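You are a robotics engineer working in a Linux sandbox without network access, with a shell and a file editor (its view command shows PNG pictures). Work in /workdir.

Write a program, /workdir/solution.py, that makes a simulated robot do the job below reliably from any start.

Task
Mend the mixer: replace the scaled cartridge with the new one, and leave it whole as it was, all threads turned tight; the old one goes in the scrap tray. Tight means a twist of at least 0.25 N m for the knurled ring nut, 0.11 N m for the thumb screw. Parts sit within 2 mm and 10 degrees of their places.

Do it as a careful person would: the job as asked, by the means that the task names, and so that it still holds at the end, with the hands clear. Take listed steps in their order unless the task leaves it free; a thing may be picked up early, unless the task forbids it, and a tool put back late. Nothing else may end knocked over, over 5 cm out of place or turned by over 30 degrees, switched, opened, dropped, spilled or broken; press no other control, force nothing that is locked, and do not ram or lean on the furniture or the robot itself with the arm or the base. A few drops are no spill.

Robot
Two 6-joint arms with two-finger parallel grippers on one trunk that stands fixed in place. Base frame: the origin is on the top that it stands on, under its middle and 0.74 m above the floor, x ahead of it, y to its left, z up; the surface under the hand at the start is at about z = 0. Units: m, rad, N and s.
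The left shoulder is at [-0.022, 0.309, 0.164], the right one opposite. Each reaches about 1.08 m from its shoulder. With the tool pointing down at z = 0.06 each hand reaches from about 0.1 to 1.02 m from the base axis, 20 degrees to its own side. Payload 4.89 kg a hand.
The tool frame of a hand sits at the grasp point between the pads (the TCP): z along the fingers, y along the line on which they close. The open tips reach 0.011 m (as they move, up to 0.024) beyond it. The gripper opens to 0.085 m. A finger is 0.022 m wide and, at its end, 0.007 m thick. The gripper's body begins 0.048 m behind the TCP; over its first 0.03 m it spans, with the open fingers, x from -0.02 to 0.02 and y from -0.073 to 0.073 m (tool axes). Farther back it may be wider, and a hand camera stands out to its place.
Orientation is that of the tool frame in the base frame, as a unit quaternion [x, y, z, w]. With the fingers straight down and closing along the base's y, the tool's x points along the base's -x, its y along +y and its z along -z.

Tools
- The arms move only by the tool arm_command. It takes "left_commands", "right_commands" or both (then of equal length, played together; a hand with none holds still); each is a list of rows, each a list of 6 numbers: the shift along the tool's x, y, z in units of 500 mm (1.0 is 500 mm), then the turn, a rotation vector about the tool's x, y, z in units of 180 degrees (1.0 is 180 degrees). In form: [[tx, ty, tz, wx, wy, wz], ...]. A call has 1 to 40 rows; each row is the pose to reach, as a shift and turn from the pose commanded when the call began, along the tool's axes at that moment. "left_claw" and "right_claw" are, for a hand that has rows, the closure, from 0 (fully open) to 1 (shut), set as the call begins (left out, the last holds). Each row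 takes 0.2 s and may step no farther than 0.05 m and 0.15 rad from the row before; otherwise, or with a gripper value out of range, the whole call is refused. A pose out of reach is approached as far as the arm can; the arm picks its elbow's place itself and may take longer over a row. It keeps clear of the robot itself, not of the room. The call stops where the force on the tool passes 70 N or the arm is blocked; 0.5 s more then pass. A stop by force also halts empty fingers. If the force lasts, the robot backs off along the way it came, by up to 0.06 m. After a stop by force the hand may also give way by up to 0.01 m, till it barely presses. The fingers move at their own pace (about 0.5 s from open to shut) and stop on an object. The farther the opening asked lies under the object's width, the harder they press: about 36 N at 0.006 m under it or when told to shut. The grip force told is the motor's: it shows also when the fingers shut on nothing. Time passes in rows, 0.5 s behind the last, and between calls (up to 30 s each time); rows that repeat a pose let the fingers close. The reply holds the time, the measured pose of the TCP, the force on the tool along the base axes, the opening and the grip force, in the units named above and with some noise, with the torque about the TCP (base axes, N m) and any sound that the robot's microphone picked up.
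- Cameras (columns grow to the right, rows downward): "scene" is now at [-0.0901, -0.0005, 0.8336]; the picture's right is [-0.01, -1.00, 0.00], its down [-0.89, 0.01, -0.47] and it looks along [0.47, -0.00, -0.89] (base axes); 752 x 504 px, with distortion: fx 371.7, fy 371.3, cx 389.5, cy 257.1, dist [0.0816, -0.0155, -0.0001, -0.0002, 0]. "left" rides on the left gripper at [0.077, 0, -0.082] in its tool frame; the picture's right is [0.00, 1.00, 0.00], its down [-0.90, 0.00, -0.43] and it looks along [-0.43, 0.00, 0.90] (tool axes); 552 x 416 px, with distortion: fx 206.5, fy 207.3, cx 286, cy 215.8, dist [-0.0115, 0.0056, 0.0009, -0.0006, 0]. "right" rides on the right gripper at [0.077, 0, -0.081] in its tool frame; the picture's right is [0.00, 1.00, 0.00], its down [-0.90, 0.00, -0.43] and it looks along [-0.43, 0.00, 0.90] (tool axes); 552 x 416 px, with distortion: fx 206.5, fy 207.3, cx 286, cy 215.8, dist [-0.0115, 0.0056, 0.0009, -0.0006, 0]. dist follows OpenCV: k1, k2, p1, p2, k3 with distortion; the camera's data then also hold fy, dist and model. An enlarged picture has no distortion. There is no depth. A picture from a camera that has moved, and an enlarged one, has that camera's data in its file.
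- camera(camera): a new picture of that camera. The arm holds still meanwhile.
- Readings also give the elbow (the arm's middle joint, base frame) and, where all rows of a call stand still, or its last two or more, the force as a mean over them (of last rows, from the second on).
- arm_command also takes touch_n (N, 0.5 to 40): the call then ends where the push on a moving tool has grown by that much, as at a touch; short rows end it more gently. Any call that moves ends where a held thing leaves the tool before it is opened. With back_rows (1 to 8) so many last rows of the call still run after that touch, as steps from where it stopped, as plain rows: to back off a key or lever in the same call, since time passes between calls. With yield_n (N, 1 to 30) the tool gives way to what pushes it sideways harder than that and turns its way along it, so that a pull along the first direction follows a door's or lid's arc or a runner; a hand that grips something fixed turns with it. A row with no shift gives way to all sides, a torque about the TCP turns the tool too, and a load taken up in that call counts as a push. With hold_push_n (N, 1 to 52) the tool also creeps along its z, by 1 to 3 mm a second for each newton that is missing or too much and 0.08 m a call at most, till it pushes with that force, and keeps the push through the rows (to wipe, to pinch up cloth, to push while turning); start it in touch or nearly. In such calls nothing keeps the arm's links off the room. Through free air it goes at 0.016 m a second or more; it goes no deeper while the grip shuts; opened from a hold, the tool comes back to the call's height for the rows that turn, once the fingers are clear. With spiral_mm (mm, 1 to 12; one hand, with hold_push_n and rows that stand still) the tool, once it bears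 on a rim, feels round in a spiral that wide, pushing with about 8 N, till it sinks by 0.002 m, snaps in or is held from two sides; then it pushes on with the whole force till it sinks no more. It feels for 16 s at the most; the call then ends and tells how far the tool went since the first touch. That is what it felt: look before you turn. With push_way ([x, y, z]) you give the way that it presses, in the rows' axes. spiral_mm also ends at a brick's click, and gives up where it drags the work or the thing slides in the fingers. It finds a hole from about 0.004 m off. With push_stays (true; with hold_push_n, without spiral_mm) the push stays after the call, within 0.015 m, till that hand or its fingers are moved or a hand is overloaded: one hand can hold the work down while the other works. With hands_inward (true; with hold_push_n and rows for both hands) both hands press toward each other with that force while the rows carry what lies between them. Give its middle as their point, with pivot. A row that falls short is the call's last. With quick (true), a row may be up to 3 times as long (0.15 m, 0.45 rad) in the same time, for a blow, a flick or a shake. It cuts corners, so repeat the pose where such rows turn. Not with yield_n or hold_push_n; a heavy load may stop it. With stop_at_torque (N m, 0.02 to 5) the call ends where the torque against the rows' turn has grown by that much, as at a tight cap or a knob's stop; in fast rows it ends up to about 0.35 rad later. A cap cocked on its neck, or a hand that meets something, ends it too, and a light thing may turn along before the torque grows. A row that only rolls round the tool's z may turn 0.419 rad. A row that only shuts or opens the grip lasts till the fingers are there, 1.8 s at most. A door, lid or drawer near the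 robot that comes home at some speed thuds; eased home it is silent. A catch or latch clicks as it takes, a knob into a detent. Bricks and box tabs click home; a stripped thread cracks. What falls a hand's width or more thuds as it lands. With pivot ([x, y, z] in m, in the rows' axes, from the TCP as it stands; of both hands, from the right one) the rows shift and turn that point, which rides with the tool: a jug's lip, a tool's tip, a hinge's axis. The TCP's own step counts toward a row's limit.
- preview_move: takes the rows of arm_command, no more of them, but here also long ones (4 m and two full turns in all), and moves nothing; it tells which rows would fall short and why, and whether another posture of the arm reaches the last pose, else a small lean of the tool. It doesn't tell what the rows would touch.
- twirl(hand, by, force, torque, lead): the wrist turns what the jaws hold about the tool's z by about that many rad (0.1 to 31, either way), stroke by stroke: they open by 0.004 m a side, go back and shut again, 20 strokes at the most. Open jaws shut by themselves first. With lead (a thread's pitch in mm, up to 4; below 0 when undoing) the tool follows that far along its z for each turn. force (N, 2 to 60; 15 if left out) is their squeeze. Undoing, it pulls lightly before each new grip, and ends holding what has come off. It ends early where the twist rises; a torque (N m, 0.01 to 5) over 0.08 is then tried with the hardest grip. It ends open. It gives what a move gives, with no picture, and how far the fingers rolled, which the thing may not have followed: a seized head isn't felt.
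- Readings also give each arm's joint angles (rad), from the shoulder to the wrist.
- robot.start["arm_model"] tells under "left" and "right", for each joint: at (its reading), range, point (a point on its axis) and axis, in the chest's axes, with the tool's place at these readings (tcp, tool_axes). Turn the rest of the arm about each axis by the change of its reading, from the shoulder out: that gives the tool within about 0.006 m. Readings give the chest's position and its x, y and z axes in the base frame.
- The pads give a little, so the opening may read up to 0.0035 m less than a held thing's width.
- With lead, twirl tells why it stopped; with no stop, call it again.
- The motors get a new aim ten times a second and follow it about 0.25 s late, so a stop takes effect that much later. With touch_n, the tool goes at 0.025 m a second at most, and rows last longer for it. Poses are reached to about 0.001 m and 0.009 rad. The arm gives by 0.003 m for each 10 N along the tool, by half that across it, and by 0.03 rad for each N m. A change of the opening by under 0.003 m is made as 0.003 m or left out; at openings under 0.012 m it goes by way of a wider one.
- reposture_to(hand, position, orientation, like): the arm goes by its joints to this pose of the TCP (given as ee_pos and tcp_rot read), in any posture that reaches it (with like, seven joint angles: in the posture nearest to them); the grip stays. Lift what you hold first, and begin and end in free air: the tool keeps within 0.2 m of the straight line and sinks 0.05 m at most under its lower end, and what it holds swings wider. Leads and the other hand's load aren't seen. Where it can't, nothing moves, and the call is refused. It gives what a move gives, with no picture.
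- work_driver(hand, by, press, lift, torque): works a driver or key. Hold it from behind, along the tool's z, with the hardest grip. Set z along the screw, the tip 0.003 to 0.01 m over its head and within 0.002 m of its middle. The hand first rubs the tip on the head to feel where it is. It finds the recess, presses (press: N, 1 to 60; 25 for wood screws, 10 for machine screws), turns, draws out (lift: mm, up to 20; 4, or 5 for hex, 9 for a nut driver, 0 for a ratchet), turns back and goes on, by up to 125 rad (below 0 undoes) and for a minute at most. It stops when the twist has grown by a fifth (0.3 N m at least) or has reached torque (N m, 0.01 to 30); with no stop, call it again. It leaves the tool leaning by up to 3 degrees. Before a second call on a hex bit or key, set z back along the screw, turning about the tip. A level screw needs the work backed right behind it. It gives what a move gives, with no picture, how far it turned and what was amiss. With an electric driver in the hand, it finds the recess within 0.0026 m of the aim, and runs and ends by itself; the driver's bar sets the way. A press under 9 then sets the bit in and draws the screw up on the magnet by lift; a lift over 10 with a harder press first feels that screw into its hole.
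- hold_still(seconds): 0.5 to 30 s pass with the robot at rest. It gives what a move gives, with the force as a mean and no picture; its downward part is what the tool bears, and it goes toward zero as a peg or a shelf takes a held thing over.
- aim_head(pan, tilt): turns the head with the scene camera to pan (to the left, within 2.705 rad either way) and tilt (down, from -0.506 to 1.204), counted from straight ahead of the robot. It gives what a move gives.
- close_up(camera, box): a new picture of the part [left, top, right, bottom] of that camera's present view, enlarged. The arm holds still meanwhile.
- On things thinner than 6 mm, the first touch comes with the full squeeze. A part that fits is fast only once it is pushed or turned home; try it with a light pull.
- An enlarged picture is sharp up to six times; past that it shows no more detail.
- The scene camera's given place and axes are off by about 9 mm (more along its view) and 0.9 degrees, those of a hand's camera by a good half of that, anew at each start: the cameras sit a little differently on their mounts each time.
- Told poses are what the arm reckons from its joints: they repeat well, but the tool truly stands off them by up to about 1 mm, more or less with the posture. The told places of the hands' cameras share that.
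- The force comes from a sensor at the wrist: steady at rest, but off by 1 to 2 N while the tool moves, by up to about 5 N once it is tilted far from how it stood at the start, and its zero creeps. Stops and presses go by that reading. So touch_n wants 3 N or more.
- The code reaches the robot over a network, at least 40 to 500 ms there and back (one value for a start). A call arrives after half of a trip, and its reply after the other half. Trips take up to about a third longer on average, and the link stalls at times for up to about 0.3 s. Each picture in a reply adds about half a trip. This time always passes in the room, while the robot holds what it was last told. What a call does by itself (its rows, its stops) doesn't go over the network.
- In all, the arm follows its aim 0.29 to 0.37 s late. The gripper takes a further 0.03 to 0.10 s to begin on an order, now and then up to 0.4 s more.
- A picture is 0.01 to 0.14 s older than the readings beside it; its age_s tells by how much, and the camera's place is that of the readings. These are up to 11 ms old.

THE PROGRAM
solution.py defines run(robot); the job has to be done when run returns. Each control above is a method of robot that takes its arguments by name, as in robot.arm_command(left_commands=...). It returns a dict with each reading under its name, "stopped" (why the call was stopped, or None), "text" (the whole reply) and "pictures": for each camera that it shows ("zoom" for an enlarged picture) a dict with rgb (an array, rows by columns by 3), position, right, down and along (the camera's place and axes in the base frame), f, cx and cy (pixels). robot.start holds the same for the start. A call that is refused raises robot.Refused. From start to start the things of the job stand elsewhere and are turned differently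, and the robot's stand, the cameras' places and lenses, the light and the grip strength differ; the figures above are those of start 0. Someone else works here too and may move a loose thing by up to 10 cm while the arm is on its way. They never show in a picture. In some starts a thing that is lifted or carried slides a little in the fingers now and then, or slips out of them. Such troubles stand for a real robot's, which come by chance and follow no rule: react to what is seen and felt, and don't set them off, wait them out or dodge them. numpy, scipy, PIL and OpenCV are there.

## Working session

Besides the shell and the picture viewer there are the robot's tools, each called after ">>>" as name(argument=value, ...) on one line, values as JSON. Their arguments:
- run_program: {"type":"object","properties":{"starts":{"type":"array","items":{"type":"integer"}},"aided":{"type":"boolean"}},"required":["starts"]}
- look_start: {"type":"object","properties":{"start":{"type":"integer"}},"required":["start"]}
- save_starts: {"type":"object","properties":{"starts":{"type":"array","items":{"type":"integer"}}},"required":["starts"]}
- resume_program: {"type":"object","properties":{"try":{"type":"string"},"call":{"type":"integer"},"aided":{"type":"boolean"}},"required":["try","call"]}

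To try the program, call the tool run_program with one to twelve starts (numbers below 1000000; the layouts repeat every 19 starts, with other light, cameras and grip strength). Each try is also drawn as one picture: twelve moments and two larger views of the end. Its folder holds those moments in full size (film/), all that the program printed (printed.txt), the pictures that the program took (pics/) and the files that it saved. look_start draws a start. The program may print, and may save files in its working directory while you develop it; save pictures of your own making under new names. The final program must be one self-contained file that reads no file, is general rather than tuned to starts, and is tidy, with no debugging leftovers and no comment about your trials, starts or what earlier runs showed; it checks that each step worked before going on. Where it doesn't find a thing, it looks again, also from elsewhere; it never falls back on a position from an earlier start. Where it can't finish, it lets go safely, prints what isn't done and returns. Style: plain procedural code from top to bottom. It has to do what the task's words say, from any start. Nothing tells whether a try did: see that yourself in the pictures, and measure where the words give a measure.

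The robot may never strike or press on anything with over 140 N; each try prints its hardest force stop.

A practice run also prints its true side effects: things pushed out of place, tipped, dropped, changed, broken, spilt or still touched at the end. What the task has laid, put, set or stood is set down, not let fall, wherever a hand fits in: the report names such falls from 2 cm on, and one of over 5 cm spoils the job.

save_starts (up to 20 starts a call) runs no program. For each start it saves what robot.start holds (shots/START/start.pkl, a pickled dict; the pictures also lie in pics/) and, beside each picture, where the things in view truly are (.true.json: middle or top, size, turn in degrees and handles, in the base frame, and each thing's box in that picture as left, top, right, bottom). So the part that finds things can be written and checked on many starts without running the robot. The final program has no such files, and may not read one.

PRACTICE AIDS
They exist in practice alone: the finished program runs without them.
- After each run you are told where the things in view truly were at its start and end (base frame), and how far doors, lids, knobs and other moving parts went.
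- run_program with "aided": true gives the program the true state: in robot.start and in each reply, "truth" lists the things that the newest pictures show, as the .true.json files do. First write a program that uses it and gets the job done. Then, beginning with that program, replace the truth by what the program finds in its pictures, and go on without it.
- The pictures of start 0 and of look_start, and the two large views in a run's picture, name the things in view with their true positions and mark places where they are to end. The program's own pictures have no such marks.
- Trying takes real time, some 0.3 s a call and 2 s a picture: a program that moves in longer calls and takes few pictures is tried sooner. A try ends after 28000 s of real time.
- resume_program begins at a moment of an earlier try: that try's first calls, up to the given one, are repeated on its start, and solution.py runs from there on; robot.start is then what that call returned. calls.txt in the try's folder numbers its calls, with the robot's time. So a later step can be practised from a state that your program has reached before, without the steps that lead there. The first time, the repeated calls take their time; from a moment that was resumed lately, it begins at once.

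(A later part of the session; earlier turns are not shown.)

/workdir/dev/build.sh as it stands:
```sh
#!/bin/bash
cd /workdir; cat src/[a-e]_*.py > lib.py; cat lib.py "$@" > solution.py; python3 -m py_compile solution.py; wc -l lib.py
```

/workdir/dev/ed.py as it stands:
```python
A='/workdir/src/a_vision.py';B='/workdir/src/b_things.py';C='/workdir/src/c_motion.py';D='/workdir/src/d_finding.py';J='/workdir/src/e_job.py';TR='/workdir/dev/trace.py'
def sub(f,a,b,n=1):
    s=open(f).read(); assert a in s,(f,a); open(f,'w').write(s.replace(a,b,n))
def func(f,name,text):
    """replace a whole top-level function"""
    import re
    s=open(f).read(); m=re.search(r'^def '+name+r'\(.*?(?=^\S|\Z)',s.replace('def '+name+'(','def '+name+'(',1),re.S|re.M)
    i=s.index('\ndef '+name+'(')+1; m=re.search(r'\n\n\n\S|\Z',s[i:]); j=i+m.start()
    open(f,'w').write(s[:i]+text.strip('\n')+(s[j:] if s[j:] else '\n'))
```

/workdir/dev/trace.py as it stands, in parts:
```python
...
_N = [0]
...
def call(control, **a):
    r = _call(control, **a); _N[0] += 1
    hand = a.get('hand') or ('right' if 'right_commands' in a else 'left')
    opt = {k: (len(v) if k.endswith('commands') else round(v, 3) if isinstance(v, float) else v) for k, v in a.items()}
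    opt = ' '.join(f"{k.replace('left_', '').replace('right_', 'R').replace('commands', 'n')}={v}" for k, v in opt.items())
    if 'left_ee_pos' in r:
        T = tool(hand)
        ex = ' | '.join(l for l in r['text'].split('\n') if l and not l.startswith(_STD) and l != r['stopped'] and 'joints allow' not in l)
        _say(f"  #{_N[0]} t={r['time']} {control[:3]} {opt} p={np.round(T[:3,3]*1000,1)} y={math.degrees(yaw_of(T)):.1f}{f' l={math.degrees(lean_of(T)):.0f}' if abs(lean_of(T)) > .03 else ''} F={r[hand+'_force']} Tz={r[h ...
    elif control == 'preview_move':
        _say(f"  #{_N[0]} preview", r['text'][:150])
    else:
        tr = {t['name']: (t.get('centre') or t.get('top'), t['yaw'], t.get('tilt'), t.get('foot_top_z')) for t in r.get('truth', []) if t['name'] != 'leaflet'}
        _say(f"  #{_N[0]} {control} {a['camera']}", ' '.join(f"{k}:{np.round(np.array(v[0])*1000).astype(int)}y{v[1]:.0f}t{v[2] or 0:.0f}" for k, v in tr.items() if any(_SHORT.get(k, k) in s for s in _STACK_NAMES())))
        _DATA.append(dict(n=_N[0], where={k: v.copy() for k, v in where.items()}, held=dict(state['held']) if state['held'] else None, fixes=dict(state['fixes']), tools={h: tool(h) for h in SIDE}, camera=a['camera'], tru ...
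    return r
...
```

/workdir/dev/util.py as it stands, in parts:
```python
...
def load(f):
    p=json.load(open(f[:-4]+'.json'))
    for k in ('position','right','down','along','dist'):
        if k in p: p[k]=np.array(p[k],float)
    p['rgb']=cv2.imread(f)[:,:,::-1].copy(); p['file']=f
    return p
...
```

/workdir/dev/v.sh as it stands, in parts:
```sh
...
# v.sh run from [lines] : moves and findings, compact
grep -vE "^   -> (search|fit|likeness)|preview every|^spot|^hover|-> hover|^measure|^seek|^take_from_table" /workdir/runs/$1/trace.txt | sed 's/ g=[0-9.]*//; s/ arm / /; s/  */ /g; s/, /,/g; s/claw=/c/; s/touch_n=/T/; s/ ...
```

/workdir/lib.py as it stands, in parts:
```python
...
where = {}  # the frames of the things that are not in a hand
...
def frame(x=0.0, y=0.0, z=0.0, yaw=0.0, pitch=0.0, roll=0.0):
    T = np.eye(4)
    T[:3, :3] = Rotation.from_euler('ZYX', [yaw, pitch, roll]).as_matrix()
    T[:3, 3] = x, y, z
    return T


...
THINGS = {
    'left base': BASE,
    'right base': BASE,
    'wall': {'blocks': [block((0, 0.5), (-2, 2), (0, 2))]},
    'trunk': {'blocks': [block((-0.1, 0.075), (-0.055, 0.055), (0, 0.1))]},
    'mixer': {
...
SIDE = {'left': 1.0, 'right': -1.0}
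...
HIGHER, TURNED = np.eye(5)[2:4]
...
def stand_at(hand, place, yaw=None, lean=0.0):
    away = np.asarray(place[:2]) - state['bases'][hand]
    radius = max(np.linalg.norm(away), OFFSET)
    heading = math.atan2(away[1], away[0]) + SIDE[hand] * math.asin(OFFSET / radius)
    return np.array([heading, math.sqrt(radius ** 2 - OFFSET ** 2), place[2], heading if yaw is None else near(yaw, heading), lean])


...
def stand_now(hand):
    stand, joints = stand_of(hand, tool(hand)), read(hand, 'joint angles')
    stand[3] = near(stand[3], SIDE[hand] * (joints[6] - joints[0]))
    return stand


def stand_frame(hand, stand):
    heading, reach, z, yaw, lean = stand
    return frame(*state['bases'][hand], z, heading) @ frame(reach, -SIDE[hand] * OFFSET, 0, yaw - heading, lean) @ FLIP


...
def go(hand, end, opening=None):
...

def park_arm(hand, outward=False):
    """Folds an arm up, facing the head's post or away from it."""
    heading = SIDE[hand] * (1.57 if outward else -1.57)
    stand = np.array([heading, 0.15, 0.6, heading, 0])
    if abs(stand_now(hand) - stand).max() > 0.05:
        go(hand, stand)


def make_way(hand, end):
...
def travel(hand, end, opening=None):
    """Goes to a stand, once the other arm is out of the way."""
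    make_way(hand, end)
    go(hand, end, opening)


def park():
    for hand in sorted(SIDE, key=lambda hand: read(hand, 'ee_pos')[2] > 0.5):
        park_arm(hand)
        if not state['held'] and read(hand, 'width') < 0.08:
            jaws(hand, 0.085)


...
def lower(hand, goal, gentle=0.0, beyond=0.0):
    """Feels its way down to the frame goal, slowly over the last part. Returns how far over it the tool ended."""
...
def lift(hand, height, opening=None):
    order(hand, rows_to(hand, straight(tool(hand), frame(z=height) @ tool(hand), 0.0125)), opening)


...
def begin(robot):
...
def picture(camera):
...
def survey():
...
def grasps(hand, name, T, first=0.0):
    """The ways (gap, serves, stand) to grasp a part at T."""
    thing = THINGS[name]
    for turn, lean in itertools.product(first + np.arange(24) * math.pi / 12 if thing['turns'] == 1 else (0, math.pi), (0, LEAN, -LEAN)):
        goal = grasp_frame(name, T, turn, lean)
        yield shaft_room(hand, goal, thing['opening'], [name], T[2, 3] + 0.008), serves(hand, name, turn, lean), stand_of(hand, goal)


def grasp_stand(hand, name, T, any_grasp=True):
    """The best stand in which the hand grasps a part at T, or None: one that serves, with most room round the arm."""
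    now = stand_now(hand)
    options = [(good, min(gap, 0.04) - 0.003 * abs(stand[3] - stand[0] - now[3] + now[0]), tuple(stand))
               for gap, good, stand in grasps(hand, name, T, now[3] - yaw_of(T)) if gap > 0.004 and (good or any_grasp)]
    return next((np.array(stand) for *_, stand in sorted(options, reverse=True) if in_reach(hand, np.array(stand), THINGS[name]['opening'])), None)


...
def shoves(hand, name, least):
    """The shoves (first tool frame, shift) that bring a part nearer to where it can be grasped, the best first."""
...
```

```bash
cd /workdir; sed -n '76,84p' runs/046_start140/calls.txt | cut -c1-150; sed -n '76,82p' runs/036_start140/calls.txt | cut -c1-150; grep -vE "^   -> (search|fit|likeness)|preview every|^spot|^hover|spot False|hover True" runs/046_start140/trace.txt | sed 's/ g=[0-9.]*//; s/ arm / /; s/  */ /g; s/, /,/g; s/ Tz=[-0-9.]*//' | cut -c1-150 | head -50; python3 - <<'EOF'
import pickle,glob
for f in sorted(glob.glob('/workdir/dev/resume_*.pkl')):
    s,w,step,part=pickle.load(open(f,'rb')); print(f,step,part,w['mixer'][:2,3])
EOF
```

```text
76 177.7 s camera
77 179.1 s preview_move
78 179.4 s preview_move
79 185.2 s arm_command
80 186.6 s arm_command
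81 188.0 s arm_command
82 193.6 s arm_command
83 195.0 s arm_command
84 195.2 s camera
76 177.7 s camera
77 179.1 s preview_move
78 179.4 s preview_move
79 183.6 s arm_command
80 185.0 s arm_command
81 186.4 s arm_command
82 191.3 s arm_command
 #1 t=186.6 n=2 claw=0.175 p=[ 170.1 -119.6 134.4] y=-127.5 F=[0.1,0.3,-0.6] w=0.0698 heard: thud
 #2 t=188.0 n=3 p=[ 170.4 -119.9 164.6] y=-127.5 F=[0.4,0.2,-0.3] w=0.0698 
seek shroud
 #3 t=193.6 n=23 p=[-74. 269.9 600.8] y=-89.8 F=[0.1,-0.2,-0.3] w=0.0698 
 #4 t=195.0 n=2 claw=0.0 p=[-74. 269.9 600.8] y=-89.8 F=[0.1,0.0,-0.3] w=0.085 
 #5 camera scene chrome shroud:[ 179 -124 11]y93t0
 -> spot True shroud upside down <[ 624. -302. 0.] yaw -0.0 tilt 0.0>
 #6 preview left hand would fall short: row 35,36,37,38 (row 35: joint 3 at its end (1 is at the shoulder); short by 0.008 m and 0.0 rad; another post
 #7 preview left hand would fall short: row 35,36,37,38 (row 35: joint 3 at its end (1 is at the shoulder); short by 0.009 m and 0.0 rad; another post
 #8 preview left hand would fall short: row 35,36,37,38 (row 35: joint 3 at its end (1 is at the shoulder); short by 0.008 m and 0.0 rad; no clear pos
 #9 preview left hand would fall short: row 35,36,37,38 (row 35: joint 3 at its end (1 is at the shoulder); short by 0.009 m and 0.0 rad; no clear pos
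 #10 preview left hand would fall short: row 18,19,20 (row 18: joint 3 at its end (1 is at the shoulder); short by 0.023 m and 0.017 rad; another post
 #11 preview left hand would fall short: row 18,19,20 (row 18: joint 3 at its end (1 is at the shoulder); short by 0.023 m and 0.0 rad; another postur
 #12 preview left hand would fall short: row 18,19,20 (row 18: joint 3 at its end (1 is at the shoulder); short by 0.023 m and 0.0 rad; another postur
 #13 preview left hand would fall short: row 19,20 (row 19: joint 3 at its end (1 is at the shoulder); short by 0.057 m and 0.035 rad; another posture
 #14 preview left hand would fall short: row 18,19 (row 18: joint 3 at its end (1 is at the shoulder); short by 0.057 m and 0.0 rad; another posture o
 #15 preview left hand would fall short: row 18,19 (row 18: joint 3 at its end (1 is at the shoulder); short by 0.056 m and 0.0 rad; another posture o
 #16 preview left hand would fall short: row 18,19,20 (row 18: joint 3 at its end (1 is at the shoulder); short by 0.023 m and 0.017 rad; another post
 #17 preview left hand would fall short: row 35,36,37,38 (row 35: joint 3 at its end (1 is at the shoulder); short by 0.023 m and 0.0 rad; another pos
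 #18 preview left hand would fall short: row 35,36,37,38 (row 35: joint 3 at its end (1 is at the shoulder); short by 0.023 m and 0.052 rad; another p
 #19 preview left hand would fall short: row 35,36,37,38 (row 35: joint 3 at its end (1 is at the shoulder); short by 0.023 m and 0.0 rad; another pos
 #20 preview left hand would fall short: row 35,36,37,38,39 (row 35: joint 3 at its end (1 is at the shoulder); short by 0.023 m and 0.052 rad; no cle
 #21 preview left hand would fall short: row 18,19,20 (row 18: joint 3 at its end (1 is at the shoulder); short by 0.023 m and 0.017 rad; no clear pos
 #22 preview left hand would fall short: row 35,36,37,38,39 (row 35: joint 3 at its end (1 is at the shoulder); short by 0.023 m and 0.052 rad; no cle
 #23 preview left hand would fall short: row 35,36,37,38,39 (row 35: joint 3 at its end (1 is at the shoulder); short by 0.023 m and 0.0 rad; no clear
 #24 preview left hand would fall short: row 35,36,37,38,39 (row 35: joint 3 at its end (1 is at the shoulder); short by 0.023 m and 0.052 rad; no cle
 #25 preview left hand would fall short: row 35,36,37,38,39 (row 35: joint 3 at its end (1 is at the shoulder); short by 0.023 m and 0.0 rad; no clear
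 #26 preview left hand would fall short: row 17,18,19,20,21 (row 17: joint 3 at its end (1 is at the shoulder); short by 0.029 m and 0.017 rad; no cle
 #27 preview left hand would fall short: row 17,18,19,20,21 (row 17: joint 3 at its end (1 is at the shoulder); short by 0.063 m and 0.157 rad; no cle
 #28 preview left hand would fall short: row 17,18,19,20,21 (row 17: joint 3 at its end (1 is at the shoulder); short by 0.031 m and 0.0 rad; no clear
 #29 preview left hand would fall short: row 17,18,19,20,21 (row 17: joint 3 at its end (1 is at the shoulder); short by 0.024 m and 0.052 rad; no cle
 #30 preview left hand would fall short: row 17,18,19,20,21 (row 17: joint 3 at its end (1 is at the shoulder); short by 0.024 m and 0.0 rad; no clear
 #31 preview left hand would fall short: row 18,19,20,21 (row 18: joint 3 at its end (1 is at the shoulder); short by 0.064 m and 0.035 rad; no clear 
 #32 preview left hand would fall short: row 17,18,19,20,21 (row 17: joint 3 at its end (1 is at the shoulder); short by 0.024 m and 0.052 rad; no cle
 #33 preview left hand would fall short: row 18,19,20,21 (row 18: joint 3 at its end (1 is at the shoulder); short by 0.067 m and 0.0 rad; no clear po
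 #34 preview left hand would fall short: row 17,18,19,20 (row 17: joint 3 at its end (1 is at the shoulder); short by 0.063 m and 0.122 rad; no clear 
 #35 preview left hand would fall short: row 17,18,19,20 (row 17: joint 3 at its end (1 is at the shoulder); short by 0.063 m and 0.0 rad; no clear po
 #36 preview left hand would fall short: row 18,19,20,21 (row 18: joint 3 at its end (1 is at the shoulder); short by 0.064 m and 0.035 rad; no clear 
 #37 preview left hand would fall short: row 17,18,19,20 (row 17: joint 3 at its end (1 is at the shoulder); short by 0.063 m and 0.157 rad; no clear 
 #38 preview left hand would fall short: row 18,19,20,21 (row 18: joint 3 at its end (1 is at the shoulder); short by 0.067 m and 0.0 rad; no clear po
 #39 preview left hand would fall short: row 17,18,19,20 (row 17: joint 3 at its end (1 is at the shoulder); short by 0.063 m and 0.122 rad; no clear 
 #40 preview left hand would fall short: row 17,18,19,20 (row 17: joint 3 at its end (1 is at the shoulder); short by 0.063 m and 0.0 rad; no clear po
 #41 preview left hand would fall short: row 18,19,20,21 (row 18: joint 3 at its end (1 is at the shoulder); short by 0.064 m and 0.035 rad; no clear 
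 #42 preview left hand would fall short: row 17,18,19,20 (row 17: joint 3 at its end (1 is at the shoulder); short by 0.063 m and 0.157 rad; no clear 
 #43 preview left hand would fall short: row 18,19,20,21 (row 18: joint 3 at its end (1 is at the shoulder); short by 0.067 m and 0.0 rad; no clear po
 #44 preview left hand would fall short: row 17,18,19,20 (row 17: joint 3 at its end (1 is at the shoulder); short by 0.063 m and 0.122 rad; no clear 
 #45 preview left hand would fall short: row 17,18,19,20 (row 17: joint 3 at its end (1 is at the shoulder); short by 0.063 m and 0.0 rad; no clear po
 #47 t=242.4 n=24 claw=0.0 p=[565.2 139. 332.9] y=83.7 F=[-0.1,-0.1,-0.6] w=0.085 
 #48 t=247.1 n=19 claw=0.0 p=[ 513.9 -255.9 160.6] y=111.3 F=[0.8,0.0,0.1] w=0.085 
measure left shroud
/workdir/dev/resume_183.6.pkl 3 shroud [0.29512197 0.01984805]
/workdir/dev/resume_183.9.pkl 3 shroud [0.24454555 0.01988662]
/workdir/dev/resume_284.3.pkl 4 ring nut [ 0.29607508 -0.12988307]
/workdir/dev/resume_378.4.pkl 5 old cartridge [ 0.24454635 -0.08027497]
/workdir/dev/resume_440.6.pkl 7 ring nut [ 0.24494884 -0.1299384 ]
/workdir/dev/resume_835.1.pkl 10 thumb screw [ 0.24490496 -0.12984289]
```

```bash
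cd /workdir && cat > dev/x6.py <<'EOF'

# ---- dev: can the hands get at made-up parts in tight places?
def _run(robot):
    begin(robot); survey()
    for name, x, y in [('shroud upside down', -0.019, -0.327), ('ring nut', -0.02, 0.33), ('ring nut upside down', 0.05, -0.31), ('shroud', -0.01, -0.12), ('shroud', 0.0, -0.56), ('ring nut', 0.17, 0.42)]:
        keep = dict(where)
        part = THINGS[name].get('part', name)
        del where[part]
        where[name] = frame(x, y)
        for hand in SIDE:
            try:
                n = _N[0]
                s = grasp_stand(hand, name, where[name])
                print(name, x, y, hand, s, 'calls', _N[0] - n, 'options', sum(g > 0.004 for g, *_ in grasps(hand, name, where[name])))
                if s is not None:
                    travel(hand, s + 0.045 * HIGHER, THINGS[name]['opening'])
                    print('  lowered', lower(hand, stand_frame(hand, s)))
                    picture('scene')
                    lift(hand, 0.025)
                    travel(hand, stand_at(hand, (0.3, 0, 0.35)))
                    break
            except (Setback, robot.Refused) as e:
                print('  setback', e)
        else:
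            print('  shoves', [(hand, least, len(shoves(hand, name, least))) for hand in SIDE for least in (0.003, -0.003)])
        where.clear(); where.update(keep)
    park()
EOF
dev/build.sh dev/trace.py dev/x6.py
```

```text
1549 lib.py
```

>>> run_program(starts=[140])

```text
start 140: the program ran to its end; ended at 300 s after 359 calls; force stops 0; side effects: none; picture: runs/047_start140/film.png
truly, at the start (base frame, m): new cartridge middle [0.4, 0.042, 0.042], turned 3.0 degrees; mixer lever middle [0.295, 0.059, 0.188], turned -90.0 degrees; chrome shroud middle [0.295, 0.02, 0.161], turned -90.0 degrees; thumb screw middle [0.295, 0.02, 0.199], turned -90.0 degrees; scrap top [0.31, 0.31, 0.004], turned -90.0 degrees; leaflet middle [0.585, -0.082, 0.133], turned -74.0 degrees
truly, at the end (base frame, m): new cartridge middle [0.4, 0.042, 0.042], turned 3.0 degrees; mixer lever middle [0.295, 0.059, 0.188], turned -90.0 degrees; chrome shroud middle [0.295, 0.02, 0.161], turned -90.0 degrees; thumb screw middle [0.295, 0.02, 0.199], turned -90.0 degrees; scrap top [0.31, 0.31, 0.004], turned -90.0 degrees
shroud upside down -0.019 -0.327 left None calls 7 options 4
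shroud upside down -0.019 -0.327 right None calls 67 options 66
  shoves [('left', 0.003, 4), ('left', -0.003, 4), ('right', 0.003, 4), ('right', -0.003, 4)]
ring nut -0.02 0.33 left None calls 67 options 65
ring nut -0.02 0.33 right None calls 7 options 5
  shoves [('left', 0.003, 4), ('left', -0.003, 4), ('right', 0.003, 4), ('right', -0.003, 4)]
ring nut upside down 0.05 -0.31 left None calls 5 options 3
ring nut upside down 0.05 -0.31 right None calls 68 options 66
  shoves [('left', 0.003, 2), ('left', -0.003, 3), ('right', 0.003, 7), ('right', -0.003, 7)]
shroud -0.01 -0.12 left [-1.4453  0.5329  0.0228 -1.0444  0.52  ] calls 9 options 21
  lowered 0.0003183506641905483
shroud 0.0 -0.56 left None calls 12 options 10
shroud 0.0 -0.56 right [-3.0059  0.0835  0.0228 -2.3562  0.52  ] calls 33 options 66
  lowered -0.0001816493358094487
ring nut 0.17 0.42 left [ 1.543   0.      0.0238 -0.5208  0.52  ] calls 41 options 62
  lowered -1.1192870946356848e-05
calls 359 time 299.9
```

```bash
cd /workdir && grep -vE "^   -> (search|fit|likeness)" runs/047_start140/trace.txt | sed 's/ g=[0-9.]*//; s/ arm / /; s/  */ /g; s/, /,/g; s/ Tz=[-0-9.]*//' | cut -c1-210 | awk 'f||/-> align_camera/{f=1;print}' | head -24; grep -n "t=" runs/047_start140/trace.txt | sed 's/ g=[0-9.]*//; s/ arm / /; s/  */ /g; s/, /,/g; s/ Tz=[-0-9.]*//' | cut -c1-150 | tail -60
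```

```text
 -> align_camera <[295.2 19.9 0. ] yaw 90.2 tilt 0.0> 
seek new cartridge
 #16 t=49.6 n=21 p=[-75.3 271.5 598. ] y=-90.1 F=[0.3,0.0,-0.3] w=0.085 
 #17 camera scene 
spot
 -> spot False 
hover left
 #18 preview every row is in reach
 #19 t=55.6 n=21 claw=0.0 p=[295. 20.2 299.5] y=-179.8 F=[0.0,0.5,-0.1] w=0.085 
 -> hover True 
 #20 camera left 
spot
 -> spot True new cartridge <[400. 42. 0.] yaw -0.0 tilt 0.0>
hover left
 #21 preview every row is in reach
 #22 t=59.8 n=9 claw=0.0 p=[401.1 42.2 161.7] y=-168.3 F=[-0.1,0.5,0.4] w=0.085 
 -> hover True 
measure left new cartridge
 #23 close_up left 
 -> measure True new cartridge <[400.5 42.5 0. ] yaw -177.4 tilt 0.0>
 -> seek True 
 #24 t=68.3 Rn=24 p=[ 213.5 -550.5 598.6] y=-82.3 F=[-0.5,0.5,0.0] w=0.085 
 #25 t=69.9 Rn=4 p=[ 195. -569.4 599.8] y=-89.9 F=[0.2,0.0,0.0] w=0.085 
 #26 preview left hand would fall short: row 9,10,11,12,13,14,15,16,17,18,19,20,21,22,23,24,25,26,27 (row 9: the would meet the other arm; sh
1: #1 t=5.0 n=21 p=[-74.8 270.4 600.2] y=-90.0 F=[0.2,0.0,0.1] w=0.085 
2: #2 t=10.3 Rn=22 p=[ -74.2 -270.2 599.6] y=89.8 F=[-0.4,0.3,-0.4] w=0.085 
3: #3 t=11.8 aim pan=0.0 tilt=1.15 p=[-74.9 270.3 600.2] y=-90.0 F=[0.3,0.1,0.1] w=0.085 
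13: #5 t=25.0 n=24 claw=0.0 p=[286.6 28.8 339.4] y=86.9 F=[-0.4,0.6,0.3] w=0.085 
14: #6 t=26.6 n=4 claw=0.0 p=[295.5 16.7 340.5] y=94.3 F=[0.1,0.5,0.1] w=0.085 
17: #8 t=29.5 n=6 p=[290.5 17.8 275. ] y=94.3 F=[-0.2,0.5,0.0] w=0.085 
19: #10 t=33.7 n=16 p=[290.3 17.8 274.7] y=2.7 F=[-0.1,0.2,0.2] w=0.085 
21: #12 t=38.1 n=16 p=[289.4 17.6 275.2] y=-89.4 F=[-0.3,0.3,-0.3] w=0.085 
23: #14 t=42.3 n=16 p=[290.2 18.2 275.1] y=179.2 F=[-0.2,0.6,-0.3] w=0.085 
37: #16 t=49.6 n=21 p=[-75.3 271.5 598. ] y=-90.1 F=[0.3,0.0,-0.3] w=0.085 
43: #19 t=55.6 n=21 claw=0.0 p=[295. 20.2 299.5] y=-179.8 F=[0.0,0.5,-0.1] w=0.085 
52: #22 t=59.8 n=9 claw=0.0 p=[401.1 42.2 161.7] y=-168.3 F=[-0.1,0.5,0.4] w=0.085 
65: #24 t=68.3 Rn=24 p=[ 213.5 -550.5 598.6] y=-82.3 F=[-0.5,0.5,0.0] w=0.085 
66: #25 t=69.9 Rn=4 p=[ 195. -569.4 599.8] y=-89.9 F=[0.2,0.0,0.0] w=0.085 
72: #31 t=77.3 n=23 p=[-75. 270.2 598.2] y=-89.8 F=[0.2,-0.1,-0.1] w=0.085 
139: #98 t=108.5 Rn=24 p=[ -53. -254. 601.] y=82.4 F=[0.2,0.1,0.4] w=0.085 
140: #99 t=110.1 Rn=4 p=[ -75.1 -270.1 599.8] y=90.0 F=[0.0,-0.3,0.3] w=0.085 
206: #165 t=127.6 n=24 p=[212.3 550.9 598.6] y=82.5 F=[0.3,-0.2,-0.1] w=0.085 
207: #166 t=129.2 n=4 p=[194.6 569.9 599.6] y=89.9 F=[0.2,-0.2,0.3] w=0.085 
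213: #172 t=153.5 Rn=24 p=[ 212.7 -550.7 600. ] y=-82.5 F=[0.1,-0.3,-0.1] w=0.085 
214: #173 t=155.1 Rn=4 p=[ 194.6 -569.4 599.9] y=-90.0 F=[-0.2,0.0,0.7] w=0.085 
218: #177 t=162.1 n=24 p=[-53. 254.2 599.6] y=-82.5 F=[0.1,0.4,0.0] w=0.085 
219: #178 t=163.7 n=4 p=[-74.5 269.7 600.2] y=-89.8 F=[0.0,-0.3,-0.9] w=0.085 
286: #245 t=199.6 Rn=24 p=[ -53.5 -254.8 599.9] y=82.5 F=[-0.3,-0.4,0.2] w=0.085 
287: #246 t=201.2 Rn=4 p=[ -74. -269.9 599.6] y=90.0 F=[-0.2,0.1,0.7] w=0.085 
295: #254 t=208.7 n=24 claw=0.106 p=[ -6.8 -123.8 66.2] y=-60.2 l=30 F=[0.6,0.3,0.9] w=0.0764 
296: #255 t=211.7 touch_n=4 n=11 p=[ -6.5 -125.7 23.1] y=-59.7 l=30 F=[0.7,0.2,0.7] w=0.0764 
298: #257 t=213.4 n=3 p=[ -6.5 -125.6 48.3] y=-59.7 l=30 F=[0.2,0.3,0.6] w=0.0764 
299: #258 t=218.3 n=20 p=[300.6 -0.4 349.6] y=-44.2 F=[-0.1,0.2,-0.8] w=0.0764 
300: #259 t=224.3 Rn=24 p=[ 212.6 -550.9 601. ] y=-82.5 F=[-0.2,0.3,-0.1] w=0.085 
301: #260 t=225.9 Rn=4 p=[ 194.7 -570. 600. ] y=-90.0 F=[0.0,0.5,0.5] w=0.085 
312: #271 t=235.1 n=18 p=[-74.8 270.4 597.7] y=-89.8 F=[0.6,-0.1,-0.2] w=0.0764 
345: #304 t=246.3 Rn=22 Rclaw=0.106 p=[ -5. -565.8 68.3] y=-135.1 l=30 F=[-0.4,-1.2,0.9] w=0.076 
346: #305 t=249.5 touch_n=4 Rn=12 p=[ -5.1 -564.4 22.6] y=-135.1 l=30 F=[-0.4,-0.4,0.7] w=0.076 
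348: #307 t=251.2 Rn=3 p=[ -4.9 -564. 47.7] y=-135.0 l=30 F=[-0.3,-0.7,0.3] w=0.076 
349: #308 t=259.9 Rn=39 p=[346.8 -46.3 302.6] y=37.0 F=[-0.2,-0.6,0.0] w=0.076 
350: #309 t=261.8 Rn=5 p=[300.3 -0.8 349.8] y=43.9 F=[-0.2,-0.4,0.2] w=0.076 
351: #310 t=266.4 Rn=18 p=[ -73.8 -271.2 599.5] y=90.2 F=[0.2,0.3,0.1] w=0.076 
392: #351 t=279.9 n=23 claw=0.224 p=[194.7 417.3 69.7] y=-30.1 l=30 F=[1.1,0.7,0.2] w=0.0663 
393: #352 t=283.1 touch_n=4 n=12 p=[193.8 416.5 23.8] y=-29.5 l=30 F=[1.1,1.2,0.0] w=0.0663 
395: #354 t=284.6 n=2 p=[194. 416.4 48.7] y=-29.5 l=30 F=[0.8,0.6,-0.8] w=0.0663 
396: #355 t=286.3 n=24 p=[196.1 415.4 131.4] y=-29.8 l=26 F=[1.2,0.9,-0.6] w=0.0663 left hand out of reach,approached as far as the arm can: row 4 (ro
397: #356 t=292.6 n=27 p=[300.4 0.6 349.9] y=-43.8 F=[0.4,0.7,-0.6] w=0.0663 
398: #357 t=297.1 n=18 p=[-74.2 271.3 598.9] y=-89.8 F=[0.8,-0.3,-0.3] w=0.0663 
399: #358 t=298.5 n=2 claw=0.0 p=[-74.2 271.3 598.9] y=-89.8 F=[0.6,-0.4,-0.5] w=0.085 
400: #359 t=299.9 Rn=2 Rclaw=0.0 p=[ -73.8 -271. 599.5] y=90.2 F=[0.1,0.4,0.0] w=0.085 
```

```bash
cd /workdir && grep -E "#(26|27|28|29|30|32|33|167|168|169|174|175|176|355) " runs/047_start140/trace.txt | cut -c1-260; grep -E "^(26|27|28) " runs/047_start140/calls.txt | cut -c1-400
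```

```text
  #26 preview left hand would fall short: row 9, 10, 11, 12, 13, 14, 15, 16, 17, 18, 19, 20, 21, 22, 23, 24, 25, 26, 27 (row 9: the arm would meet the other arm; sh
  #27 preview left hand would fall short: row 9, 10, 11, 12, 13, 14, 15, 16, 17, 18, 19, 20, 21, 22, 23, 24, 25, 26 (row 9: the arm would meet the other arm; short 
  #28 preview left hand would fall short: row 10, 11, 12, 13, 14, 15, 16, 17, 18, 19, 20, 21, 22, 23, 24, 25, 26, 27, 28, 29, 30, 31, 32 (row 10: the arm would meet
  #29 preview left hand would fall short: row 9, 10, 11, 12, 13, 14, 15, 16, 17, 18, 19, 20, 21, 22, 23, 24, 25, 26, 27, 28, 29, 30 (row 9: the arm would meet the o
  #30 preview left hand would fall short: row 10, 11, 12, 13, 14, 15, 16, 17, 18, 19, 20, 21, 22, 23, 24, 25, 26, 27, 28, 29, 30, 31, 32, 33 (row 10: the arm would 
  #32 preview right hand would fall short: row 16, 17, 18, 19, 20, 21, 22, 23, 24, 25, 26 (row 16: the arm would meet the robot's body; short by 0.007 m and 0.017 r
  #33 preview right hand would fall short: row 16, 17, 18, 19, 20, 21, 22, 23, 24, 25, 26 (row 16: the arm would meet the robot's body; short by 0.004 m and 0.017 r
  #167 preview right hand would fall short: row 11, 12, 13, 14, 15, 16, 17, 18, 19, 20 (row 11: the arm would meet the other arm; short by 0.047 m and 0.052 rad; ano
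  #168 preview right hand would fall short: row 22, 23, 24, 25, 26, 27, 28, 29, 30, 31, 32, 33, 34, 35, 36, 37, 38, 39 (row 22: the arm would meet the other arm; sho
  #169 preview right hand would fall short: row 11, 12, 13, 14, 15, 16, 17, 18, 19, 20, 21, 22 (row 11: the arm would meet the other arm; short by 0.035 m and 0.035 
  #174 preview left hand would fall short: row 16, 17, 18, 19, 20, 21, 22, 23 (row 16: the arm would meet the other arm; short by 0.025 m and 0.035 rad; another post
  #175 preview left hand would fall short: row 16, 17, 18, 19, 20, 21, 22, 23, 24, 25 (row 16: the arm would meet the other arm; short by 0.052 m and 0.087 rad; anot
  #176 preview left hand would fall short: row 16, 17, 18, 19, 20, 21, 22, 23, 24, 25 (row 16: the arm would meet the other arm; short by 0.024 m and 0.052 rad; anot
  #355 t=286.3 arm n=24 p=[196.1 415.4 131.4] y=-29.8 l=26 F=[1.2, 0.9, -0.6] Tz=0.08 w=0.0663 g=0.0  left hand out of reach, approached as far as the arm can: row 4 (row 4: the arm would meet the robot's body; short by 0.002 m and 0.07 rad)
26 70.2 s preview_move
27 70.5 s preview_move
28 70.8 s preview_move
```

```bash
cd /workdir && cat > /tmp/e.py <<'EOF'
import sys; sys.path.insert(0,'/workdir/dev')
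from ed import *
func(C,'park_arm','''
def park_arm(hand, outward=False):
    """Folds an arm up, facing the head's post or away from it."""
    heading, reach, height = (1.57, 0.25, 0.68) if outward else (-1.57, 0.15, 0.6)
    stand = np.array([SIDE[hand] * heading, reach, height, SIDE[hand] * heading, 0])
    if abs(stand_now(hand) - stand).max() > 0.05:
        go(hand, stand)
''')
sub('/workdir/dev/x6.py',", ('shroud', -0.01, -0.12), ('shroud', 0.0, -0.56), ('ring nut', 0.17, 0.42)]",", ('shroud', 0.02, -0.25)]")
sub(TR,"r['text'][:150])","r['text'][:60] + r['text'][r['text'].find('(row'):][:150])")
EOF
python3 /tmp/e.py; dev/build.sh dev/trace.py dev/x6.py
```

```text
1549 lib.py
```

>>> run_program(starts=[140])

```text
start 140: the program ran to its end; ended at 200 s after 127 calls; force stops 0; side effects: none; picture: runs/048_start140/film.png
truly, at the start (base frame, m): new cartridge middle [0.4, 0.042, 0.042], turned 3.0 degrees; mixer lever middle [0.295, 0.059, 0.188], turned -90.0 degrees; chrome shroud middle [0.295, 0.02, 0.161], turned -90.0 degrees; thumb screw middle [0.295, 0.02, 0.199], turned -90.0 degrees; scrap top [0.31, 0.31, 0.004], turned -90.0 degrees; leaflet middle [0.585, -0.082, 0.133], turned -74.0 degrees
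truly, at the end (base frame, m): new cartridge middle [0.4, 0.042, 0.042], turned 3.0 degrees; mixer lever middle [0.295, 0.059, 0.188], turned -90.0 degrees; chrome shroud middle [0.295, 0.02, 0.161], turned -90.0 degrees; thumb screw middle [0.295, 0.02, 0.199], turned -90.0 degrees; scrap top [0.31, 0.31, 0.004], turned -90.0 degrees
shroud upside down -0.019 -0.327 left [-1.5015  0.7346  0.0243 -0.8449 -0.52  ] calls 3 options 4
  lowered -8.16493358094493e-05
ring nut -0.02 0.33 left None calls 67 options 65
ring nut -0.02 0.33 right [ 1.5016  0.7369  0.0238  1.0444 -0.52  ] calls 3 options 5
  lowered -0.0005111928709463504
ring nut upside down 0.05 -0.31 left [-1.3976  0.711   0.0238 -1.5736 -0.52  ] calls 2 options 3
  lowered -1.1192870946349909e-05
shroud 0.02 -0.25 left [-1.4287  0.6576  0.0245 -1.5542  0.    ] calls 1 options 51
  lowered 0.0
calls 127 time 199.5
```

```bash
cd /workdir; cp -r src dev/src_048; dev/build.sh dev/trace.py dev/x3.py
```

```text
1549 lib.py
```

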